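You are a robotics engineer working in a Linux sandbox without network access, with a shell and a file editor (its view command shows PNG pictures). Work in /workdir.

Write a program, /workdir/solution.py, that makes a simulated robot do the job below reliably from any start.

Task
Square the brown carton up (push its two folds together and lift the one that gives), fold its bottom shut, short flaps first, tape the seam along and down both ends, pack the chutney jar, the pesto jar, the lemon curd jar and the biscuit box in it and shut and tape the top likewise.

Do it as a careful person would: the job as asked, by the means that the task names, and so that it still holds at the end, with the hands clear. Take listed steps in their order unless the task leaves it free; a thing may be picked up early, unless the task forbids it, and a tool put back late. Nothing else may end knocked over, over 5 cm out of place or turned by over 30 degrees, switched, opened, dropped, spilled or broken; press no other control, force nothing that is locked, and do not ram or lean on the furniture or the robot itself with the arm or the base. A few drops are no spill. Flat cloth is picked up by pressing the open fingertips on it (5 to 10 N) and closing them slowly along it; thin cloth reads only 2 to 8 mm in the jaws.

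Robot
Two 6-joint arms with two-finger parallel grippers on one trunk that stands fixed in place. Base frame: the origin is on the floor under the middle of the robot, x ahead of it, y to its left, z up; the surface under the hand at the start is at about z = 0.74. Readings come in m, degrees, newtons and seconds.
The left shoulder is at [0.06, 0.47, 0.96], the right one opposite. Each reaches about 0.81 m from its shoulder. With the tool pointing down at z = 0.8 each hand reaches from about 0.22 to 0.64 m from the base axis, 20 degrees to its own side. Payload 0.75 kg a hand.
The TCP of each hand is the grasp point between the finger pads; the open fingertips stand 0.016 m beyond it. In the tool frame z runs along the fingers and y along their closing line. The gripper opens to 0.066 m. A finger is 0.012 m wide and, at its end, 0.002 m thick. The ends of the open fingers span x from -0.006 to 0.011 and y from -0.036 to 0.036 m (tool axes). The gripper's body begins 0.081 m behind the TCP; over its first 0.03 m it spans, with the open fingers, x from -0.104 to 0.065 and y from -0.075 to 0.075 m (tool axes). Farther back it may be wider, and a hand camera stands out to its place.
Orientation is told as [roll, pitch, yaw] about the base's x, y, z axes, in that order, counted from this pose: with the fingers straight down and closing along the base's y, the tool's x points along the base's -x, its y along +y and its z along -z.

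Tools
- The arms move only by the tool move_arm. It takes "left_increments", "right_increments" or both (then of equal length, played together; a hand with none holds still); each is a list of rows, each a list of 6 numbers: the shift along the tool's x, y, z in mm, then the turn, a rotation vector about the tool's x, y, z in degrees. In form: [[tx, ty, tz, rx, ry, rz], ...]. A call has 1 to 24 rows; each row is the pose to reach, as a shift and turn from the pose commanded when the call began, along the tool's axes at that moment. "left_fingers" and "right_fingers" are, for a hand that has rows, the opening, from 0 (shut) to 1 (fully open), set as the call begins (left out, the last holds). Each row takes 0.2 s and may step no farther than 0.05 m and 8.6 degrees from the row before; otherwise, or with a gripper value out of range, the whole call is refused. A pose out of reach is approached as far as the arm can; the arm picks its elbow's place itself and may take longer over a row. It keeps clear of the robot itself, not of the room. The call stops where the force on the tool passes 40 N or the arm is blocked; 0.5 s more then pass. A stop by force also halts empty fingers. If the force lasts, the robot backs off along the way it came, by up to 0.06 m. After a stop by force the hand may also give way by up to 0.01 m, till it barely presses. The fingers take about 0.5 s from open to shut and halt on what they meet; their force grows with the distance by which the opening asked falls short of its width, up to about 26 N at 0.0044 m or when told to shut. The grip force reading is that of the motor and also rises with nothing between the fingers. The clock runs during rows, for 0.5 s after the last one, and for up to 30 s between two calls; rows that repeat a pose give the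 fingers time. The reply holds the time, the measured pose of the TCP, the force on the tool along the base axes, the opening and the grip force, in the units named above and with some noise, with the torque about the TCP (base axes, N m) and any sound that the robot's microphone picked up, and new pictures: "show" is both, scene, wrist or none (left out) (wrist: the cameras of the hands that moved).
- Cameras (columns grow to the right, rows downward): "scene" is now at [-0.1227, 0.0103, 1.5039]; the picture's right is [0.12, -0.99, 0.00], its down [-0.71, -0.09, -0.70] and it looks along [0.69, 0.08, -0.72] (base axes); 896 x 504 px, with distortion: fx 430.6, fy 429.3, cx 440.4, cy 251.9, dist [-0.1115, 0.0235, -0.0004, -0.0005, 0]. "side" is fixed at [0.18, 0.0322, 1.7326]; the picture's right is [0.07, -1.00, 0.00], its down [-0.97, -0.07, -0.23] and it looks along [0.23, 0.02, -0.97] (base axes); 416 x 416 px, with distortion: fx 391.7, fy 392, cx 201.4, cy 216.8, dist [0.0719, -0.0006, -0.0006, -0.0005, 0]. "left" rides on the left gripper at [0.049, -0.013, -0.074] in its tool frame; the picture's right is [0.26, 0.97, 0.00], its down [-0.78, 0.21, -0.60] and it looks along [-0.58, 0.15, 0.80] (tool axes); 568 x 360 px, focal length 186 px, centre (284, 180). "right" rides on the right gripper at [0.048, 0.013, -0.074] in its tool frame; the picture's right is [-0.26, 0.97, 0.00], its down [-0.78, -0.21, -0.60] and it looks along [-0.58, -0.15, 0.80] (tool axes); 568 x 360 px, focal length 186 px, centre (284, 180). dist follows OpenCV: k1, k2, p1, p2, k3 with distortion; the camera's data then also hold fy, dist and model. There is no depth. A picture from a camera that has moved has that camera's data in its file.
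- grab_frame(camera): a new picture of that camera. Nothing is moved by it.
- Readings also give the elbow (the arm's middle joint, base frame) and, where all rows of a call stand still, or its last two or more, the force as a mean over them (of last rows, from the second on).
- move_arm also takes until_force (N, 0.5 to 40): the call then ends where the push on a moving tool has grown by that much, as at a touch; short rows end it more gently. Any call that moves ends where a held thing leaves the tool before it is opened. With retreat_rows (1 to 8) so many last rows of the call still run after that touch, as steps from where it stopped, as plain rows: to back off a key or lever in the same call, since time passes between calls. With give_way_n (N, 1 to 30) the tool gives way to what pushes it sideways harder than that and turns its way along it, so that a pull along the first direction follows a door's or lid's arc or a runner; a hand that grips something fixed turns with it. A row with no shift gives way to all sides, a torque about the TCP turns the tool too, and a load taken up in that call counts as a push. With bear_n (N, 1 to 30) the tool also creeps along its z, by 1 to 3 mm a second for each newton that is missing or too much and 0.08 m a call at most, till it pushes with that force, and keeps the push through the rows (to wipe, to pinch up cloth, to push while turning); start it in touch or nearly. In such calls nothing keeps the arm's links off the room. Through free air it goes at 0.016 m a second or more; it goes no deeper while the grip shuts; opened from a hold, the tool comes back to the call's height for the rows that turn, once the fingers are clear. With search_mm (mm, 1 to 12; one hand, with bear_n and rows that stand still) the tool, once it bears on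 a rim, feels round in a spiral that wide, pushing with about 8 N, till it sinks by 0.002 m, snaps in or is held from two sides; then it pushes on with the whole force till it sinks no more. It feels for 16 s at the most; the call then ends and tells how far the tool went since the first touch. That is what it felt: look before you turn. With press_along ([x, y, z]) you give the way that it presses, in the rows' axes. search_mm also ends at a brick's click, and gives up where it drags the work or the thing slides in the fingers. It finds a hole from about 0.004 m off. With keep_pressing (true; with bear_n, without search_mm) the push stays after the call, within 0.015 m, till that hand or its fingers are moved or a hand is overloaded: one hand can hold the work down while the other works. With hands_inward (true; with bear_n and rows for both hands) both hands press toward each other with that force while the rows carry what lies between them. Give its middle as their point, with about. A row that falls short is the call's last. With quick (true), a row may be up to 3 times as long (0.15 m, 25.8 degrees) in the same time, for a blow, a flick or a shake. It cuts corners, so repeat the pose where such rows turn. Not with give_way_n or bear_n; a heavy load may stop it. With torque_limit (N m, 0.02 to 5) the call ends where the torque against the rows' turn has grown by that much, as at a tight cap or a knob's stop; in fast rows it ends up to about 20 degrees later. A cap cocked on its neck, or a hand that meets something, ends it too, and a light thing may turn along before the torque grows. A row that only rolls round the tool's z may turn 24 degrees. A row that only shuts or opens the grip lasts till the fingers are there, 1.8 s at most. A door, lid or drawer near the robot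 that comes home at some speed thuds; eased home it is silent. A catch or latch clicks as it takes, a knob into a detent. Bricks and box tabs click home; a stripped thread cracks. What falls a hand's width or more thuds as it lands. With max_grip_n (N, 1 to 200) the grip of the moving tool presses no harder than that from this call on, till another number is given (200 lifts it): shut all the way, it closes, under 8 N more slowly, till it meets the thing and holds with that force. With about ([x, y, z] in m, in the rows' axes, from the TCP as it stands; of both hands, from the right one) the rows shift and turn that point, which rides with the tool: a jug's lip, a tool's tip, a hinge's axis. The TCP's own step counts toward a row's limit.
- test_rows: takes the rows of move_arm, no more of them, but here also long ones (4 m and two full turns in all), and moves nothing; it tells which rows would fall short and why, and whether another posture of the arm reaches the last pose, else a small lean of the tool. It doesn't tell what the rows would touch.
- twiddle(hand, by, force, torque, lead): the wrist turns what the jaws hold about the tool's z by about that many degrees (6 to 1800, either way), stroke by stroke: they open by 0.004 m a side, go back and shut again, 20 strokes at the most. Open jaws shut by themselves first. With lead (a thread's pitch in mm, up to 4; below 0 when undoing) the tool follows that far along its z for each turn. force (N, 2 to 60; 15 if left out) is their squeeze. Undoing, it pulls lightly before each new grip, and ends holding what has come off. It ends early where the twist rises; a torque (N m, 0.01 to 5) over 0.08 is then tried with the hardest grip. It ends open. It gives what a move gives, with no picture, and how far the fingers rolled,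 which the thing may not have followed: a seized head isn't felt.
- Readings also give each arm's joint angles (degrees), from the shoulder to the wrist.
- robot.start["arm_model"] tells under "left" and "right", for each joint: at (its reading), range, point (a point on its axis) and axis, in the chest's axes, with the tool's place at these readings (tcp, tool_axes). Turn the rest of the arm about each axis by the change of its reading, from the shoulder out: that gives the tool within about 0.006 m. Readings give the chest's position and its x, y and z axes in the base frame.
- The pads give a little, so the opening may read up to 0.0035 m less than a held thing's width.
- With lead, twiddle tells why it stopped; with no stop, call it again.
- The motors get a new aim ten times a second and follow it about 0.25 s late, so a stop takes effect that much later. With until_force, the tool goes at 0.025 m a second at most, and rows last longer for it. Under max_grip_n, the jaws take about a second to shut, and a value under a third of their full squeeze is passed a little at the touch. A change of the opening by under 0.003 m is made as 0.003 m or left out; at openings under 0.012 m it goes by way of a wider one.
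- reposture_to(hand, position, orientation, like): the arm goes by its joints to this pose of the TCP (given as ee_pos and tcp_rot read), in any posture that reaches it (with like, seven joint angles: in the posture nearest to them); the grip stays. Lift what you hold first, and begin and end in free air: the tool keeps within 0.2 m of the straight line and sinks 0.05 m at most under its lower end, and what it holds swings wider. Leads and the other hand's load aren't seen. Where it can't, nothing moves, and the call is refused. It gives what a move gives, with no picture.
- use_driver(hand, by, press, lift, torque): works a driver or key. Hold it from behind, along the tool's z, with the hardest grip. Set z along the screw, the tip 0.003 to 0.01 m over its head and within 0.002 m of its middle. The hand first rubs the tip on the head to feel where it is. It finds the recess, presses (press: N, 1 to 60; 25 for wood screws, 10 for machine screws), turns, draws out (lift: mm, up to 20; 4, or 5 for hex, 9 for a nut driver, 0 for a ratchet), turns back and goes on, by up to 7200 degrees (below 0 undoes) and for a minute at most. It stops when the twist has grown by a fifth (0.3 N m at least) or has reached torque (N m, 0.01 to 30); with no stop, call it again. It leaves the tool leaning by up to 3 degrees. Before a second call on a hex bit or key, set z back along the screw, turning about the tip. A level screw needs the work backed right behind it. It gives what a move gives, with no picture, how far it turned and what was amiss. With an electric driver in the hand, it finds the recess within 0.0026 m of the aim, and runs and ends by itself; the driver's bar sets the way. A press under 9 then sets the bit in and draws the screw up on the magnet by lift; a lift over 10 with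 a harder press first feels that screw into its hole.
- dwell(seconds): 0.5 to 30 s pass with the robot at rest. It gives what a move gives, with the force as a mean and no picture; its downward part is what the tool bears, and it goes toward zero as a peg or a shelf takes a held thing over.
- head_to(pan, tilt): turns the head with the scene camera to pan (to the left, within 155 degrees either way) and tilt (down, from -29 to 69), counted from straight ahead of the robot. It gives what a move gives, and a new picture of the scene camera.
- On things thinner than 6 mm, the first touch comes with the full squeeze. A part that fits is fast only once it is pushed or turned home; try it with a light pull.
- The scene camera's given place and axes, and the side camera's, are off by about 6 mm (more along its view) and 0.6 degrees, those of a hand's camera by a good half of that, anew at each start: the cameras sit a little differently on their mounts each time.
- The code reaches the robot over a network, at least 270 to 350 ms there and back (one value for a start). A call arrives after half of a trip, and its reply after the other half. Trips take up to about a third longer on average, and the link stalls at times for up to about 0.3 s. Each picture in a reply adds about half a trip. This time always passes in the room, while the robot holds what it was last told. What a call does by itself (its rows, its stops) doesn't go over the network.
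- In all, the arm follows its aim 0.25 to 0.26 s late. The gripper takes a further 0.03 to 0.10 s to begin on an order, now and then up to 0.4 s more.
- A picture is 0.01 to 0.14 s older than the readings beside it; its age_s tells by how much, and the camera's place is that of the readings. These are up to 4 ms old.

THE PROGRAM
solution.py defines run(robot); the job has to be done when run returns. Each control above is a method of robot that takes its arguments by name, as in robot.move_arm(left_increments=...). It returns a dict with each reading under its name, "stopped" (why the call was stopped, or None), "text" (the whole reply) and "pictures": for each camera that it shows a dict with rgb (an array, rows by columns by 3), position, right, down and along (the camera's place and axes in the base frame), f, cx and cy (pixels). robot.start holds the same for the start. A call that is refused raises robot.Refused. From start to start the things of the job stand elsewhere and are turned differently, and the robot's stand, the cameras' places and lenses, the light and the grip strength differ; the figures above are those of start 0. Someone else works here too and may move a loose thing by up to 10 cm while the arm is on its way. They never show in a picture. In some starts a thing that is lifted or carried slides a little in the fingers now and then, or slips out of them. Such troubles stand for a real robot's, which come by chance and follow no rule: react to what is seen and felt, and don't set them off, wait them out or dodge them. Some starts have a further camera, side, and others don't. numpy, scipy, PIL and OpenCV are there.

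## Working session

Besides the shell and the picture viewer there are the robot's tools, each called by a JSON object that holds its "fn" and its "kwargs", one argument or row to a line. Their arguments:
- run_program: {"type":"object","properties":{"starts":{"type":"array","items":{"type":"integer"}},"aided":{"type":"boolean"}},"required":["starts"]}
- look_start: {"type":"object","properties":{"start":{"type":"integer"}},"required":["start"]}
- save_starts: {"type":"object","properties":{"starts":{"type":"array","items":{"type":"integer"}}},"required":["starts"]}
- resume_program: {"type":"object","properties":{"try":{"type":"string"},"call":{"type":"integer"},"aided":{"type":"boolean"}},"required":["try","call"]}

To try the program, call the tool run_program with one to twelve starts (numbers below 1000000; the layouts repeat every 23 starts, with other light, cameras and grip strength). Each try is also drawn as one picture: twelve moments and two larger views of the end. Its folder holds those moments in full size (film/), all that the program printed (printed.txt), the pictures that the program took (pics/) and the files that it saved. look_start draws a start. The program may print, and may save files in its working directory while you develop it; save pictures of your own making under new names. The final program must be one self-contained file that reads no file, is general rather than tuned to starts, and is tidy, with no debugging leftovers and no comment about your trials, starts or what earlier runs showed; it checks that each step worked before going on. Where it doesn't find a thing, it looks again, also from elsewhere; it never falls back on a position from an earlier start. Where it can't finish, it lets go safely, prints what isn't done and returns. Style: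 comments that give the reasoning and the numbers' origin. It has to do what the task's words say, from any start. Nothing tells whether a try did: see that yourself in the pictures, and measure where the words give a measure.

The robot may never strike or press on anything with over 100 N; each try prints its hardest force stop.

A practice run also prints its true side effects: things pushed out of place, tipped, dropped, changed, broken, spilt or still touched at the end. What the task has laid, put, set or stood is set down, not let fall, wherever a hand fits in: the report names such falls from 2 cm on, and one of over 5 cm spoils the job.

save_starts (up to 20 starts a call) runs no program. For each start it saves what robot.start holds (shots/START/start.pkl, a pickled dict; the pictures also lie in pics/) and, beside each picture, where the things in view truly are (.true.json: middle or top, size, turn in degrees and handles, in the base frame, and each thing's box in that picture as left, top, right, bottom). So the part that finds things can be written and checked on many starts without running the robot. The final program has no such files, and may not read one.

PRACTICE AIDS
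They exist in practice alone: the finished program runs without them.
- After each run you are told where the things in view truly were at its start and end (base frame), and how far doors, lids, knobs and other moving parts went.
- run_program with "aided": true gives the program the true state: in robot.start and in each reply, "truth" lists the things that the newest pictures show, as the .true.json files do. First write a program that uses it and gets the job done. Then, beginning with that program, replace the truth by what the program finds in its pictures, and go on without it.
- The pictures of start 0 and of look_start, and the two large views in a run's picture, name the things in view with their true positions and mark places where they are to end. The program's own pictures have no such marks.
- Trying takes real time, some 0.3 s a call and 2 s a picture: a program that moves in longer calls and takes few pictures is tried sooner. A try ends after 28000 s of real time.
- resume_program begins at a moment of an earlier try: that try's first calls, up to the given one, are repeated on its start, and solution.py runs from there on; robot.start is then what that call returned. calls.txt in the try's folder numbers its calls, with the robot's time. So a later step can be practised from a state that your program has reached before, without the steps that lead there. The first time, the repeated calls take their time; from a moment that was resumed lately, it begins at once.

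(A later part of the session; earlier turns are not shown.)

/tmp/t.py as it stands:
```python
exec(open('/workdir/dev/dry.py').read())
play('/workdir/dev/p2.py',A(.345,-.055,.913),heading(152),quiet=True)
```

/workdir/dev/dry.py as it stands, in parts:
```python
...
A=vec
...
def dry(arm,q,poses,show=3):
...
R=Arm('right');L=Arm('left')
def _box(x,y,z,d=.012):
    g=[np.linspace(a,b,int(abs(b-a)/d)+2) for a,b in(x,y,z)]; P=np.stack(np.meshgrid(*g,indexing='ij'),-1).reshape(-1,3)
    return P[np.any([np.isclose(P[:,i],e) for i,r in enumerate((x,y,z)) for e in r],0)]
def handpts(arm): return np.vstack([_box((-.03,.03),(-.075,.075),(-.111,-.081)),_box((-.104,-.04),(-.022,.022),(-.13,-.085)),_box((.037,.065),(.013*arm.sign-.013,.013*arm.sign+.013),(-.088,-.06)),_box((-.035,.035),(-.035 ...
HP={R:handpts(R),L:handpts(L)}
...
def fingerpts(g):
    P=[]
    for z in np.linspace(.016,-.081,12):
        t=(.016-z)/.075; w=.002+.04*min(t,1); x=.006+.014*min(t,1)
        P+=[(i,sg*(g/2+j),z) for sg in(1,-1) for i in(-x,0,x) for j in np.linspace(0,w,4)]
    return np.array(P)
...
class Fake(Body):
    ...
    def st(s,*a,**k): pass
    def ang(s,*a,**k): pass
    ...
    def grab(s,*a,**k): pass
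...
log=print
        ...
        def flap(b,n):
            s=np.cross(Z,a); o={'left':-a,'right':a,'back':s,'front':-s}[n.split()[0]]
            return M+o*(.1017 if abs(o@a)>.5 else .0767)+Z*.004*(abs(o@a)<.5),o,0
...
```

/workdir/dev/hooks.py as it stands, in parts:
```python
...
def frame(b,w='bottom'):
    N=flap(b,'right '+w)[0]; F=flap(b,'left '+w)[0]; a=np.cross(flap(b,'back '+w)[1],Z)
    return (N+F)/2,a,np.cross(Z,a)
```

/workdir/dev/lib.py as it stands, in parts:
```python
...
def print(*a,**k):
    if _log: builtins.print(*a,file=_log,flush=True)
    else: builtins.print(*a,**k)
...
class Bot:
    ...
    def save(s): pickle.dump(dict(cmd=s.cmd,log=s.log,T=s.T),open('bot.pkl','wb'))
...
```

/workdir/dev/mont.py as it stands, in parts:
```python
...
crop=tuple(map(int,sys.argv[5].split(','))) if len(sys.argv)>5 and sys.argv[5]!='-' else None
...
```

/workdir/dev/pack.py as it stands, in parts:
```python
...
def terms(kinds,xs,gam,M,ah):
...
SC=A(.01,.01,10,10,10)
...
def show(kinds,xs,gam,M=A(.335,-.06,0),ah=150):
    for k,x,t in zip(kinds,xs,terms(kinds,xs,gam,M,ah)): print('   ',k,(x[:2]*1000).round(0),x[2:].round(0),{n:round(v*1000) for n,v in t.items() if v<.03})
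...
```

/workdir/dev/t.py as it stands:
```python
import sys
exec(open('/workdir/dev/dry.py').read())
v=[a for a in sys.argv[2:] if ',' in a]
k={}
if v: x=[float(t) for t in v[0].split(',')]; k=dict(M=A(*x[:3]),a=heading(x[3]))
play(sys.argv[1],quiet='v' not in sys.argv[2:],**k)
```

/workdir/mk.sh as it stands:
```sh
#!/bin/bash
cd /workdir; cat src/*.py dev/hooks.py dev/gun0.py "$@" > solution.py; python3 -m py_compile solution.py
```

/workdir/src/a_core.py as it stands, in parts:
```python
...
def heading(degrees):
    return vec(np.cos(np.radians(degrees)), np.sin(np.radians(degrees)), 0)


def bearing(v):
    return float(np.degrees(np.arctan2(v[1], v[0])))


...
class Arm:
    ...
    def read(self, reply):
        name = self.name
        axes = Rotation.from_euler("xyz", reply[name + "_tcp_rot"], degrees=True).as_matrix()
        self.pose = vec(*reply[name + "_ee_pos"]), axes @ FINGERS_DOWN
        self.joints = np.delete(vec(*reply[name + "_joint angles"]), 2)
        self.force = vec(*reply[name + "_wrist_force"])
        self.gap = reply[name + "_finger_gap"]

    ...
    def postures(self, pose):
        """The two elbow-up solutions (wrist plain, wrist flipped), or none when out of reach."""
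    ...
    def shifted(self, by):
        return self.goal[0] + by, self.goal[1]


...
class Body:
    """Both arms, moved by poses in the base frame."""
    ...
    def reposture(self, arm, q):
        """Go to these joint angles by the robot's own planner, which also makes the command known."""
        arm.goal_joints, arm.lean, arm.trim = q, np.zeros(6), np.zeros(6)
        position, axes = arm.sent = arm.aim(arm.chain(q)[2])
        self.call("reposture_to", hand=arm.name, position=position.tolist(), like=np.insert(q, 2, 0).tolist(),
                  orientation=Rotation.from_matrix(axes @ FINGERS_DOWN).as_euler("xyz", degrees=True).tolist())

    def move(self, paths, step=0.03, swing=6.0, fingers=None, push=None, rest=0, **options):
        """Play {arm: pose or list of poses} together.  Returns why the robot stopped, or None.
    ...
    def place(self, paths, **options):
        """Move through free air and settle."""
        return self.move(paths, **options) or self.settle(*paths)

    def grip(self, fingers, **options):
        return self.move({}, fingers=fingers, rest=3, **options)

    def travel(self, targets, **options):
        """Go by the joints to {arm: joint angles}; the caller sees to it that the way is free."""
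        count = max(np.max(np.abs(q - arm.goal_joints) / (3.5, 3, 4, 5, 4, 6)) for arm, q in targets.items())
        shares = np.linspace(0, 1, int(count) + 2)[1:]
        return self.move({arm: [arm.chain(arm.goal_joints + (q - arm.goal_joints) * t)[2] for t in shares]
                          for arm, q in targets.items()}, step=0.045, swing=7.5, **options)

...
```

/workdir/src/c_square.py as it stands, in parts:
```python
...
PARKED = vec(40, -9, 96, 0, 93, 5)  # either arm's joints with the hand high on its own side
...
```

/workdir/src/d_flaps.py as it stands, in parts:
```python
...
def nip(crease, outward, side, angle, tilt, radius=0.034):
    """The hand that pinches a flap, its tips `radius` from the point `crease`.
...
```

View /workdir/v/m.png

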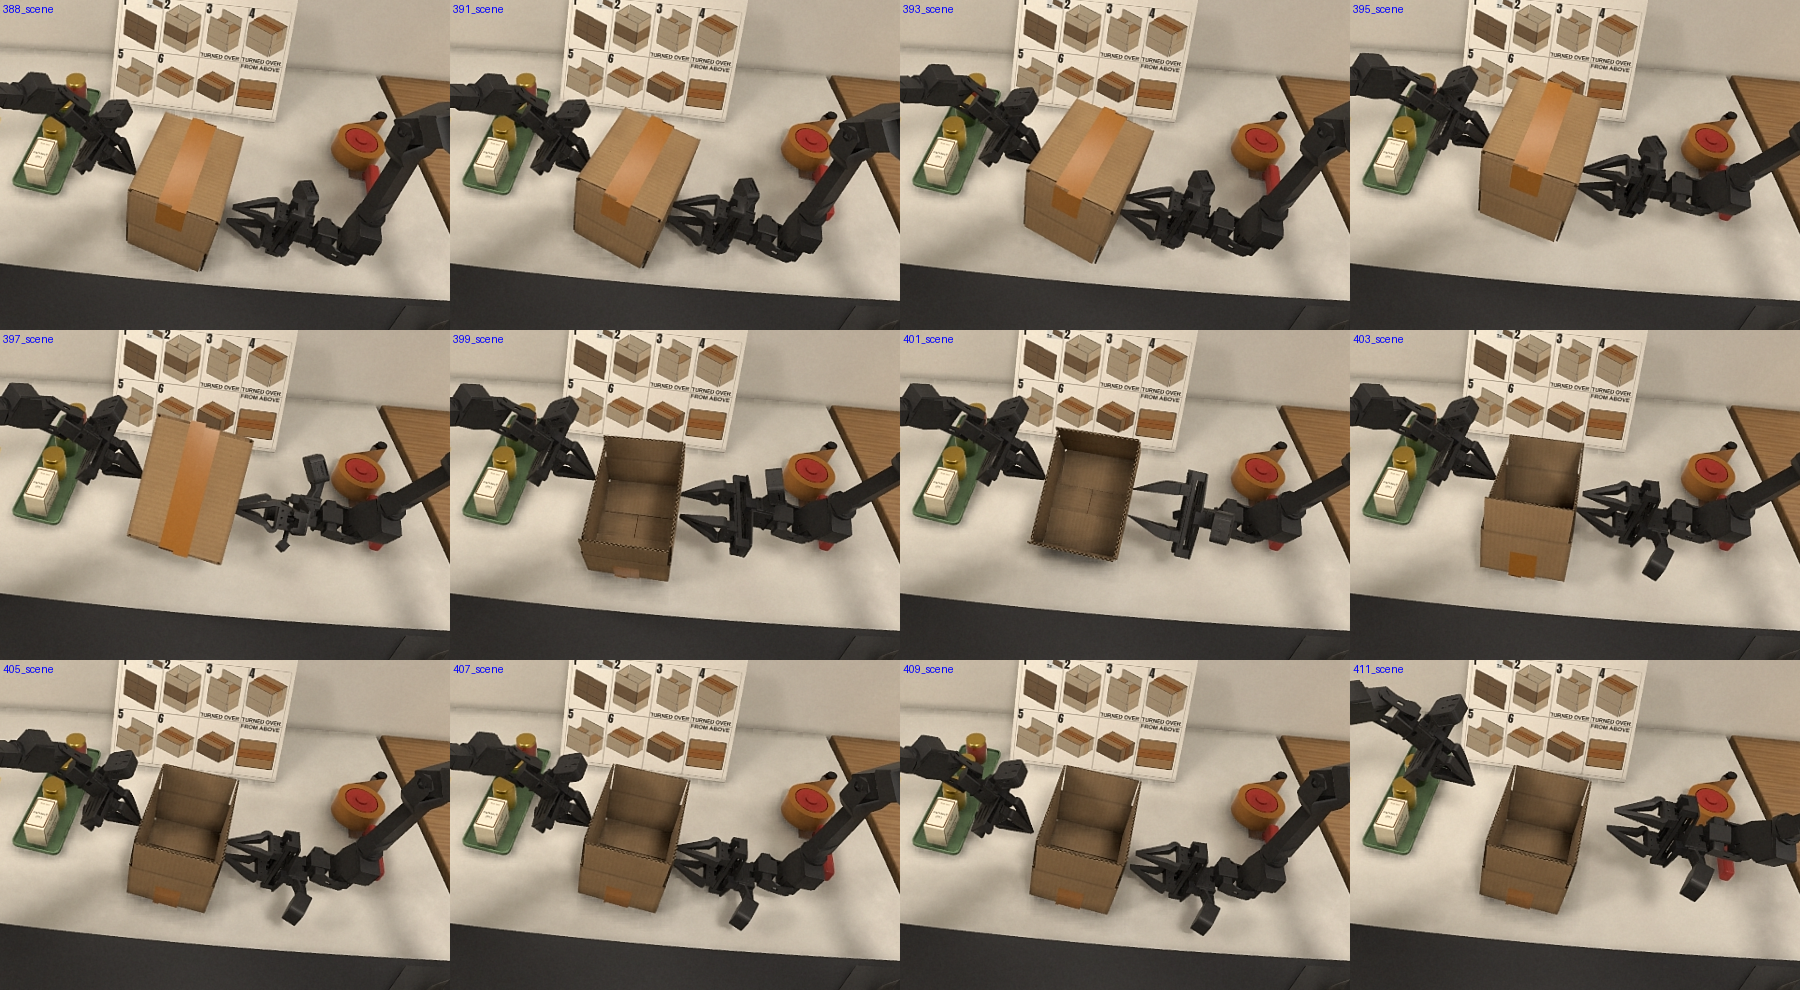

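```bash
cd /workdir
cat > /tmp/g.py <<'E'
import sys; __name__='x'
exec(open('/workdir/dev/pack.py').read())
M=A(.34,-.055,0); ah=160; gam=(25,25,25,25)
def both(xs):
    return terms('bjjj',xs,gam,M,ah)+terms('jjjb',np.roll(xs,-1,0),gam,M,ah)
def cons(v): return np.array([c for t in both(v[:-1].reshape(4,5)*SC) for c in t.values()])*1000-v[-1]
for x0 in ([(.025,-.032,0,0,-10),(-.057,-.026,-34,13,-11),(.056,.032,-90,16,9),(-.021,.032,-90,21,0)],
           [(.025,-.032,0,0,-10),(-.057,-.026,-34,13,-11),(-.021,.032,-90,21,0),(.056,.032,-90,21,9)]):
    v0=np.r_[(np.array(x0)/SC).ravel(),0]
    bd=[b for i in range(4) for b in [(-7,7),(-5,5),(None,None),(-1,3),(-1.2,1.2)]]+[(None,None)]
    r=minimize(lambda v:-v[-1]+.3*np.sum((v[:-1].reshape(4,5)[:,4])**2),v0,constraints=dict(type='ineq',fun=cons),bounds=bd,method='SLSQP',options=dict(maxiter=80,eps=.02))
    xs=r.x[:-1].reshape(4,5)*SC; print(r.x[-1]); show('bjjj',xs,gam,M,ah); print(); show('jjjb',np.roll(xs,-1,0),gam,M,ah)
E
OMP_NUM_THREADS=1 python3 /tmp/g.py
cat > dev/r4.py <<'E'
def run(robot):
    b=Body(robot,resume=("092",349)); L,R=b.arms
    M,a,s=frame(b,'top'); log(M,bearing(a))
    def H(M,ah,g,up=0):
        a=heading(ah); s=np.cross(Z,a)
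        return {L:nip(M-s*.0767+a*.02+Z*(up+.004),-s,a,g,10),R:nip(M+s*.0767+Z*(up+.004),s,a,g,-15)}
    a0=bearing(a)
    b.move({R:R.shifted(Z*.06)},fingers={L:.8,R:.8})
    b.reposture(R,PARKED)
    b.travel({h:h.postures(p)[0] for h,p in H(M,a0,-3,.06).items()})
    b.place(H(M,a0,0,.045)); b.grab('left','right')
    b.move(H(M,a0,0),step=.015); b.grip({L:0,R:0}); b.st(); b.ang()
    M1=A(.34,-.055,M[2])
    b.move(H(M,a0,-10,.008),step=.01,swing=4); b.move(H(M1,160,-15,.008),step=.01,swing=4); b.ang('carried')
    for g in (-35,-56,-28):
        b.move(H(M1,160,g),step=.01,swing=4); b.st(g); b.ang()
    b.grip({L:.7,R:.7}); b.move({h:h.shifted(-h.goal[1][:,2]*.055) for h in b.arms}); b.ang('long')
    M,a,s=frame(b,'top')
    def S(g,up=0): return {L:nip(M+a*.1017+Z*up,a,-s,g,10),R:nip(M-a*.1017+Z*up,-a,s,g,10)}
    b.move({h:h.shifted(Z*.03) for h in b.arms})
    b.travel({L:PARKED}); b.travel({R:R.postures(S(-3,.06)[R])[0]}); b.travel({L:L.postures(S(-3,.06)[L])[0]})
    b.place(S(0,.045)); b.grab('left','right')
    b.move(S(0),step=.015); b.grip({L:0,R:0}); b.st(); b.ang()
    for g in (-30,-56,-28):
        b.move(S(g),step=.01,swing=4); b.st(g); b.ang()
    b.grip({L:.7,R:.7}); b.move({h:h.shifted(-h.goal[1][:,2]*.055) for h in b.arms}); b.ang('short')
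    b.travel({L:PARKED,R:PARKED}); b.grab('side'); b.ang('spread')
E
W=top UP=-.01 python3 dev/t.py dev/r4.py v; ./mk.sh dev/r4.py
```

```text
7.574089943711413
    b [ -2. -18.] [813.  13.  11.] {'fw': 28, 'bw': 7, 'iw': 8, 'reach': 8}
    j [-60. -28.] [742.  30.  -2.] {'fw': 8, 'bw': 11, 'iw': 8, 'reach': 16, 'fi': 12, 'ii': 8, 'bi': 23}
    j [60. 35.] [-380.  -10.   12.] {'fw': 8, 'bw': 8, 'iw': 8, 'reach': 8, 'fi': 15, 'ii': 12}
    j [-61.  35.] [-53.  30.  -2.] {'fw': 8, 'bw': 18, 'iw': 7, 'fi': 8, 'ii': 9, 'bi': 23}

    j [-60. -28.] [742.  30.  -2.] {'fw': 8, 'bw': 11, 'iw': 8, 'reach': 16}
    j [60. 35.] [-380.  -10.   12.] {'fw': 8, 'bw': 8, 'iw': 8, 'reach': 8}
    j [-61.  35.] [-53.  30.  -2.] {'fw': 8, 'bw': 18, 'iw': 7, 'fi': 8, 'ii': 9}
    b [ -2. -18.] [813.  13.  11.] {'fw': 28, 'bw': 7, 'iw': 8, 'reach': 8, 'fi': 8, 'ii': 8}
8.93809200041415
    b [ 22. -33.] [ 1. -1. -9.] {'fw': 9, 'bw': 9, 'iw': 13, 'reach': 9}
    j [-59. -15.] [-37.  12.  -7.] {'fw': 15, 'bw': 9, 'iw': 9, 'reach': 9, 'fi': 29, 'ii': 9}
    j [-21.  34.] [-95.  21.  -1.] {'fw': 20, 'bw': 12, 'iw': 9, 'reach': 10, 'fi': 12, 'ii': 9}
    j [59. 33.] [-93.  15.   9.] {'fw': 9, 'bw': 9, 'iw': 9, 'reach': 26, 'fi': 9, 'ii': 16}

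    j [-59. -15.] [-37.  12.  -7.] {'fw': 15, 'bw': 9, 'iw': 9, 'reach': 9}
    j [-21.  34.] [-95.  21.  -1.] {'fw': 20, 'bw': 12, 'iw': 9, 'reach': 10, 'fi': 12, 'ii': 9}
    j [59. 33.] [-93.  15.   9.] {'fw': 9, 'bw': 9, 'iw': 9, 'reach': 26, 'fi': 9, 'ii': 21}
    b [ 22. -33.] [ 1. -1. -9.] {'fw': 9, 'bw': 9, 'iw': 13, 'reach': 9, 'fi': 9, 'ii': 9}
[ 0.391 -0.073  0.84 ] 167.34744349944202
r    15     5   137   -70   -75   -54 [ 0.359 -0.187  1.02 ] room 28 q5 75 step 6 rad 0.27 low 0.915 hh 0.234 
l    35    23    89    56    57   -92 [0.401 0.047 0.96 ] room 47 q5 57 step 0 rad 0.45 low 0.960 hh 0.234 
l    56    38    53    -5    79    44 [0.389 0.008 0.938] room 32 q5 58 step 6 rad 0.46 low 0.919 hh 0.018 
r    39    24    77    14    85    49 [ 0.374 -0.15   0.938] room 33 q5 85 step 2 rad 0.31 low 0.936 hh 0.018 
l    57    42    58    -7    73    46 [0.389 0.006 0.878] room 28 q5 73 step 3 rad 0.54 low 0.878 hh 0.005 <<<<
r    40    30    81    12    79    49 [ 0.375 -0.148  0.878] room 40 q5 79 step 2 rad 0.48 low 0.878 hh 0.005 <<<<
l    54    35    69     1    61    42 [0.39  0.012 0.885] room 30 q5 61 step 4 rad 0.51 low 0.878 hh 0.020 
r    37    24    90    19    70    41 [ 0.373 -0.154  0.885] room 42 q5 70 step 3 rad 0.45 low 0.878 hh 0.020 
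l    54    26    86     9    51    31 [0.35  0.032 0.885] room 36 q5 51 step 3 rad 0.46 low 0.876 hh 0.056 
r    43    14   106    25    56    48 [ 0.311 -0.135  0.885] room 48 q5 56 step 3 rad 0.39 low 0.876 hh 0.056 
l    45    24   100    44    39    -2 [0.354 0.042 0.872] room 45 q5 39 step 8 rad 0.42 low 0.851 hh 0.099 
r    37     9   124    55    39    10 [ 0.307 -0.145  0.872] room 54 q5 39 step 10 rad 0.32 low 0.851 hh 0.099 
l    37    28   108    83    48   -41 [0.357 0.05  0.863] room 42 q5 39 step 7 rad 0.40 low 0.833 hh 0.193 
r    30    13   137    99    46   -44 [ 0.304 -0.154  0.863] room 41 q5 38 step 10 rad 0.27 low 0.833 hh 0.193 
l    48    24    96    30    41    11 [0.353 0.039 0.874] room 43 q5 39 step 8 rad 0.41 low 0.836 hh 0.147 
r    39    10   119    42    43    26 [ 0.308 -0.142  0.874] room 42 q5 38 step 11 rad 0.28 low 0.836 hh 0.147 
l    46    16    97    28    47    12 [0.353 0.066 0.922] room 50 q5 44 step 4 rad 0.42 low 0.881 hh 0.169 
r    35     2   118    37    51    29 [ 0.313 -0.17   0.921] room 59 q5 47 step 4 rad 0.33 low 0.881 hh 0.169 
l    40    -9    96     0    93     5 [0.299 0.27  1.066] room 33 q5 56 step 4 rad 0.31 low 0.947 hh 0.208 
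r    38    43    45     9    86   -40 [ 0.492 -0.096  0.934] room 27 q5 58 step 4 rad 0.35 low 0.932 hh 0.254 
l    65    38    54     4    78   -39 [ 0.291 -0.05   0.934] room 32 q5 78 step 3 rad 0.33 low 0.932 hh 0.062 
l    64    42    58     7    72   -41 [ 0.292 -0.051  0.874] room 28 q5 72 step 3 rad 0.54 low 0.874 hh 0.053 
r    39    42    58     7    72   -40 [ 0.491 -0.095  0.874] room 28 q5 72 step 3 rad 0.54 low 0.874 hh 0.053 Traceback (most recent call last):
  File "/workdir/dev/t.py", line 6, in <module>
    play(sys.argv[1],quiet='v' not in sys.argv[2:],**k)
    ~~~~^^^^^^^^^^^^^^^^^^^^^^^^^^^^^^^^^^^^^^^^^^^^^^^
  File "<string>", line 103, in play
  File "<string>", line 25, in run
  File "<string>", line 233, in move
  File "<string>", line 60, in aim
  File "<string>", line 143, in aim
Failed: the right arm cannot reach [ 0.508 -0.102  0.885]
```

```bash
cd /workdir && python3 - <<'E'
s=open('dev/dry.py').read()
s=s.replace("_box((-.03,.03),(-.075,.075),(-.111,-.081))","_box((-.023,.023),(-.075,.075),(-.111,-.081))").replace("w=.002+.04*min(t,1)","w=.002+.03*min(t*1.2,1)")
open('dev/dry.py','w').write(s)
s=open('dev/r4.py').read()
s=s.replace("a*.02+Z*(up+.004)","a*.025+Z*(up+.004)").replace("nip(M+s*.0767+Z*(up+.004)","nip(M+s*.0767-a*.01+Z*(up+.004)")
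s=s.replace("    M,a,s=frame(b,'top')\n","    M,a,s=frame(b,'top') if robot else (M1,heading(160),heading(250))\n")
open('dev/r4.py','w').write(s)
E
W=top UP=-.05 python3 dev/t.py dev/r4.py v | tail -16; ./mk.sh dev/r4.py
```

```text
r    42    15   105    24    57    47 [ 0.32  -0.139  0.885] room 47 q5 57 step 3 rad 0.39 low 0.876 hh 0.064 
l    45    23   101    44    39    -3 [0.349 0.044 0.872] room 46 q5 39 step 9 rad 0.42 low 0.851 hh 0.103 
r    35     9   123    55    40     9 [ 0.316 -0.149  0.872] room 55 q5 40 step 10 rad 0.33 low 0.851 hh 0.103 
l    37    27   109    83    47   -42 [0.352 0.052 0.863] room 43 q5 39 step 8 rad 0.40 low 0.833 hh 0.195 
r    28    13   136    97    47   -43 [ 0.314 -0.157  0.863] room 42 q5 39 step 9 rad 0.28 low 0.833 hh 0.195 
l    48    23    97    30    41    11 [0.348 0.041 0.874] room 44 q5 38 step 9 rad 0.40 low 0.836 hh 0.150 
r    38    11   118    42    44    25 [ 0.318 -0.145  0.874] room 44 q5 39 step 11 rad 0.29 low 0.836 hh 0.150 
l    46    16    99    28    47    13 [0.348 0.068 0.922] room 51 q5 44 step 4 rad 0.41 low 0.881 hh 0.171 
r    33     3   117    37    52    28 [ 0.323 -0.174  0.921] room 61 q5 48 step 4 rad 0.34 low 0.881 hh 0.171 
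l    40    -9    96    -0    93     5 [0.299 0.27  1.066] room 33 q5 55 step 4 rad 0.31 low 0.947 hh 0.212 
r    42    32    65     8    75   -29 [ 0.437 -0.09   0.934] room 38 q5 59 step 5 rad 0.35 low 0.932 hh 0.231 
l    68    28    72     5    71   -44 [ 0.243 -0.02   0.934] room 35 q5 71 step 4 rad 0.33 low 0.932 hh 0.064 
l    67    32    76     8    65   -46 [ 0.244 -0.02   0.874] room 38 q5 65 step 2 rad 0.50 low 0.874 hh 0.053 
r    44    33    74     5    63   -28 [ 0.436 -0.09   0.874] room 37 q5 63 step 2 rad 0.50 low 0.874 hh 0.053 
l    79    22   101   -34    37   -10 [ 0.228 -0.014  0.869] room 40 q5 37 step 8 rad 0.42 low 0.851 hh 0.071 
r    32    51    49    30    91   -37 [ 0.452 -0.096  0.869] room 19 q5 66 step 4 rad 0.51 low 0.851 hh 0.071 Traceback (most recent call last):
  File "/workdir/dev/t.py", line 6, in <module>
    play(sys.argv[1],quiet='v' not in sys.argv[2:],**k)
    ~~~~^^^^^^^^^^^^^^^^^^^^^^^^^^^^^^^^^^^^^^^^^^^^^^^
  File "<string>", line 103, in play
  File "<string>", line 25, in run
  File "<string>", line 233, in move
  File "<string>", line 60, in aim
  File "<string>", line 143, in aim
Failed: the right arm cannot reach [ 0.469 -0.105  0.872]
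```

```bash
cd /workdir && python3 - <<'E'
s=open('dev/r4.py').read()
s=s.replace("A(.34,-.055,M[2])","A(.34,-.058,M[2])").replace("M1,160","M1,155").replace("heading(160),heading(250)","heading(155),heading(245)")
s=s.replace("R:nip(M-a*.1017+Z*up,-a,s,g,10)}","R:nip(M-a*.1017+s*.01+Z*up,-a,s,g,19)}").replace("for g in (-30,-56,-28)","for g in (-30,-54,-28)")
open('dev/r4.py','w').write(s)
E
W=top UP=-.05 python3 dev/t.py dev/r4.py v | tail -14; ./mk.sh dev/r4.py
```

```text
r    40    22    84    12    59   -30 [ 0.43  -0.111  0.934] room 48 q5 53 step 6 rad 0.33 low 0.932 hh 0.267 
l    67    27    73     6    71   -50 [ 0.246 -0.014  0.934] room 35 q5 71 step 4 rad 0.33 low 0.932 hh 0.069 
l    66    32    76     8    65   -52 [ 0.248 -0.015  0.874] room 38 q5 65 step 2 rad 0.49 low 0.874 hh 0.055 
r    41    25    91    10    47   -30 [ 0.428 -0.11   0.874] room 45 q5 47 step 2 rad 0.45 low 0.874 hh 0.055 
l    77    20   103   -31    33   -18 [ 0.232 -0.008  0.869] room 40 q5 33 step 8 rad 0.41 low 0.851 hh 0.072 
r    29    38    74    37    73   -44 [ 0.443 -0.117  0.869] room 32 q5 50 step 5 rad 0.46 low 0.851 hh 0.072 
l    86    23   116   -93    38    44 [ 0.223 -0.003  0.86 ] room 47 q5 30 step 12 rad 0.37 low 0.831 hh 0.226 plat 0.028 
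r    23    54    58    52    93   -42 [ 0.453 -0.122  0.86 ] room 16 q5 76 step 3 rad 0.52 low 0.831 hh 0.226 
l    76    21   102   -27    34   -22 [ 0.233 -0.008  0.87 ] room 48 q5 30 step 11 rad 0.37 low 0.834 hh 0.196 
r    30    37    75    36    71   -44 [ 0.442 -0.117  0.87 ] room 19 q5 71 step 3 rad 0.51 low 0.834 hh 0.196 
l    78    12   104   -24    40   -24 [0.214 0.011 0.918] room 54 q5 37 step 4 rad 0.39 low 0.877 hh 0.217 
r    26    34    72    34    79   -42 [ 0.457 -0.143  0.916] room 35 q5 75 step 4 rad 0.51 low 0.876 hh 0.217 
l    40    -9    96     0    93     5 [0.299 0.27  1.066] room 33 q5 44 step 4 rad 0.31 low 0.911 hh 0.186 
r    40    -9    96     0    93     5 [ 0.299 -0.27   1.066] room 33 q5 80 step 3 rad 0.31 low 0.912 hh 0.186 
```

{"fn": "resume_program", "kwargs": {
  "try": "092_start0",
  "call": 349,
  "aided": true
}}

```text
start 0: the program ran to its end; ended at 585 s after 45 calls; force stops 0; side effects: none; picture: runs/093_start0/film.png
truly, at the start (base frame, m): brown carton middle [0.358, 0.006, 0.742], turned -72.0 degrees; chutney jar middle [0.684, 0.192, 0.778], turned 73.0 degrees; brown carton inside top [0.316, -0.008, 0.818], turned -72.0 degrees; pesto jar middle [0.605, 0.204, 0.778], turned 82.0 degrees; lemon curd jar middle [0.526, 0.217, 0.778], turned 91.0 degrees; biscuit box middle [0.447, 0.229, 0.774], turned 81.0 degrees; brown carton back bottom flap middle [0.319, -0.164, 0.751], turned to 0.0 degrees (shut 90.0, open 0.0); brown carton back wall middle [0.404, -0.137, 0.751], turned to 178.0 degrees (shut 90.0, open 0.0); brown carton front bottom flap middle [0.274, -0.021, 0.742], turned to 0.0 degrees (shut 90.0, open 0.0); brown carton left bottom flap middle [0.27, 0.004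, 0.748], turned to 0.0 degrees (shut 90.0, open 0.0); brown carton left wall middle [0.351, 0.03, 0.748], turned to 2.0 degrees (shut 90.0, open 0.0); brown carton back top flap middle [0.488, -0.11, 0.751], turned to 0.0 degrees (shut 90.0, open 0.0); brown carton front top flap middle [0.443, 0.033, 0.742], turned to 0.0 degrees (shut 90.0, open 0.0); brown carton left top flap middle [0.432, 0.055, 0.748], turned to 0.0 degrees (shut 90.0, open 0.0); pantry tray middle [0.558, 0.212, 0.746], turned 81.0 degrees
truly, at the end (base frame, m): brown carton middle [0.375, 0.01, 0.794], turned -27.0 degrees; chutney jar middle [0.684, 0.192, 0.778], turned 73.0 degrees; brown carton inside top [0.341, -0.058, 0.749], turned -27.0 degrees; pesto jar middle [0.605, 0.204, 0.778], turned 82.0 degrees; lemon curd jar middle [0.526, 0.217, 0.778], turned 91.0 degrees; biscuit box middle [0.447, 0.229, 0.774], turned 81.0 degrees; brown carton back top flap middle [0.303, -0.146, 0.877], turned to -25.5 degrees (shut 90.0, open 0.0); brown carton right top flap middle [0.448, -0.113, 0.875], turned to -24.3 degrees (shut 90.0, open 0.0); brown carton back wall middle [0.311, -0.13, 0.792], turned to 92.4 degrees (shut 90.0, open 0.0); brown carton front top flap middle [0.382, 0.024, 0.879], turned to -25.9 degrees (shut 90.0, open 0.0); brown carton left top flap middle [0.237, -0.009, 0.875], turned to -25.5 degrees (shut 90.0, open 0.0); brown carton right wall middle [0.434, -0.106, 0.793], turned to 87.6 degrees (shut 90.0, open 0.0); brown carton back bottom flap middle [0.329, -0.095, 0.742], turned to 89.9 degrees (shut 90.0, open 0.0); brown carton left wall middle [0.252, -0.015, 0.793], turned to 87.6 degrees (shut 90.0, open 0.0); brown carton right bottom flap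 middle [0.4, -0.089, 0.746], turned to 89.7 degrees (shut 90.0, open 0.0); brown carton left bottom flap middle [0.287, -0.03, 0.746], turned to 89.7 degrees (shut 90.0, open 0.0)
truly, parts that move: brown carton back bottom flap turns from 90 (shut) to 0 (open) degrees: 0 at the start, 0 to 90.1 on the way, 89.9 at the end; brown carton back wall turns from 90 (shut) to 0 (open) degrees: 178 at the start, 92.3 to 178 on the way, 92.4 at the end; brown carton front bottom flap turns from 90 (shut) to 0 (open) degrees: 0 at the start, 0 to 89.3 on the way, 89.3 at the end; brown carton left bottom flap turns from 90 (shut) to 0 (open) degrees: 0 at the start, 0 to 89.8 on the way, 89.7 at the end; brown carton left wall turns from 90 (shut) to 0 (open) degrees: 2 at the start, 2 to 87.7 on the way, 87.6 at the end; brown carton back top flap turns from 90 (shut) to 0 (open) degrees: 0 at the start, -53 to 2.8 on the way, -25.5 at the end; brown carton front top flap turns from 90 (shut) to 0 (open) degrees: 0 at the start, -53.6 to 9.9 on the way, -25.9 at the end; brown carton left top flap turns from 90 (shut) to 0 (open) degrees: 0 at the start, -52.3 to 2.1 on the way, -25.5 at the end
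```

```bash
cd /workdir && ./L && python3 dev/mont.py last scene,left,right 0.8 4 280,120,848,480 '[0:0]' 2>/dev/null; python3 - <<'E'
import glob,os
from PIL import Image
run=sorted(glob.glob('/workdir/runs/*'),key=os.path.getmtime)[-1]
fs=sorted(glob.glob(run+'/pics/*.png'))
sel=[f for f in fs if 'left' in f or 'right' in f][-4:]+[f for f in fs if 'scene' in f][-6::5]
W=Image.new('RGB',(568*3,720))
for k,f in enumerate(sel):
    im=Image.open(f).convert('RGB'); im=im.crop((280,120,848,480)) if 'scene' in f else im
    W.paste(im,(k//2*568,k%2*360))
W.save('/workdir/v/m.png'); print([os.path.basename(f) for f in sel])
E
```

```text
/workdir/runs/093_start0/ 06:20
[ 0.3915 -0.073   0.84  ] 167.34744349944202
 #358 l tip[0.383 0.007 0.875] lag[ 1. -0.  3.] F[-2.  2.  2.] g0.0025 r tip[ 0.383 -0.15   0.876] lag[ 1. -0.  2.] F[-2. -0.  4.] g0.0027
 #359 baB=90 frB=89 leB=90 lw=88 | c [0.406, 0.006, 0.793] -13.0 90 
carried #362 baB=90 baT=-14 frB=89 frT=-12 leB=90 lw=88 | c [0.367, 0.015, 0.802] -25.0 90 
-35 #363 l tip[0.35  0.034 0.871] lag[8. 6. 1.] F[ 3. -7.  0.] g0.0029 r tip[ 0.307 -0.147  0.873] lag[ 2. -3. -1.] F[ 6.  8. -2.] g0.0027
 #364 baB=90 baT=-34 frB=89 frT=-31 leB=90 lw=88 | c [0.363, 0.013, 0.794] -25.0 89 
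-56 #365 l tip[0.352 0.041 0.862] lag[9. 7. 1.] F[-1. -4.  3.] g0.0029 r tip[ 0.308 -0.155  0.867] lag[-4. -2. -4.] F[3. 2. 6.] g0.0027
 #366 baB=90 baT=-53 frB=89 frT=-54 leB=90 lw=88 | c [0.363, 0.011, 0.794] -25.0 91 
-28 #367 l tip[0.356 0.034 0.875] lag[ 0.  3. -0.] F[ 0. -2. -6.] g0.0025 r tip[ 0.311 -0.144  0.875] lag[-1. -3. -1.] F[-4. -2. -0.] g0.0025
 #368 baB=90 baT=-29 frB=89 frT=-28 leB=90 lw=88 | c [0.372, 0.014, 0.797] -25.0 90 
long #371 baB=90 baT=-26 frB=89 frT=-26 lw=88 riB=90 | c [0.372, 0.013, 0.794] -26.0 91 
 #381 l tip[ 0.25  -0.014  0.873] lag[ 0. -1.  1.] F[ 2. -3. 10.] g0.0032 r tip[ 0.431 -0.111  0.874] lag[-1.  0.  0.] F[2. 1. 7.] g0.0023
 #382 baT=-26 frB=89 frT=-26 leB=90 lw=88 riB=90 riT=3 | c [0.371, 0.013, 0.794] -25.0 91 
-30 #383 l tip[ 0.235 -0.007  0.871] lag[-0.  0. -1.] F[ 1. -6.  0.] g0.0029 r tip[ 0.447 -0.116  0.876] lag[-2. -2. -7.] F[-9. -4.  5.] g0.0025
 #384 baT=-26 frB=89 frT=-26 leB=90 leT=-26 lw=88 riB=90 riT=-25 | c [0.373, 0.013, 0.794] -26.0 91 
-54 #385 l tip[ 0.223 -0.002  0.859] lag[ 3. -1.  1.] F[-2.  3.  5.] g0.0027 r tip[ 0.461 -0.123  0.87 ] lag[ -6.  -0. -10.] F[-7. -3.  8.] g0.0025
 #386 baT=-26 frB=89 frT=-26 leB=90 leT=-52 lw=88 riB=90 riT=-50 | c [0.374, 0.012, 0.794] -26.0 91 
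-28 #387 l tip[ 0.236 -0.009  0.871] lag[-0.  2. -1.] F[-1.  6.  0.] g0.0027 r tip[ 0.448 -0.12   0.876] lag[-4.  2. -6.] F[10.  4.  2.] g0.0025
 #388 baT=-26 frB=89 frT=-26 leB=90 leT=-27 lw=88 riB=90 riT=-25 | c [0.375, 0.01, 0.794] -27.0 91 
short #391 baB=90 baT=-26 frT=-26 leB=90 leT=-26 lw=88 riB=90 riT=-24 | c [0.375, 0.01, 0.794] -27.0 91 
spread #394 baB=90 baT=-26 frT=-26 leB=90 leT=-26 lw=88 riB=90 riT=-24 | c [0.375, 0.01, 0.794] -27.0 91 
['420_left.png', '421_right.png', '443_left.png', '444_right.png', '447_scene.png', '459_scene.png']
```

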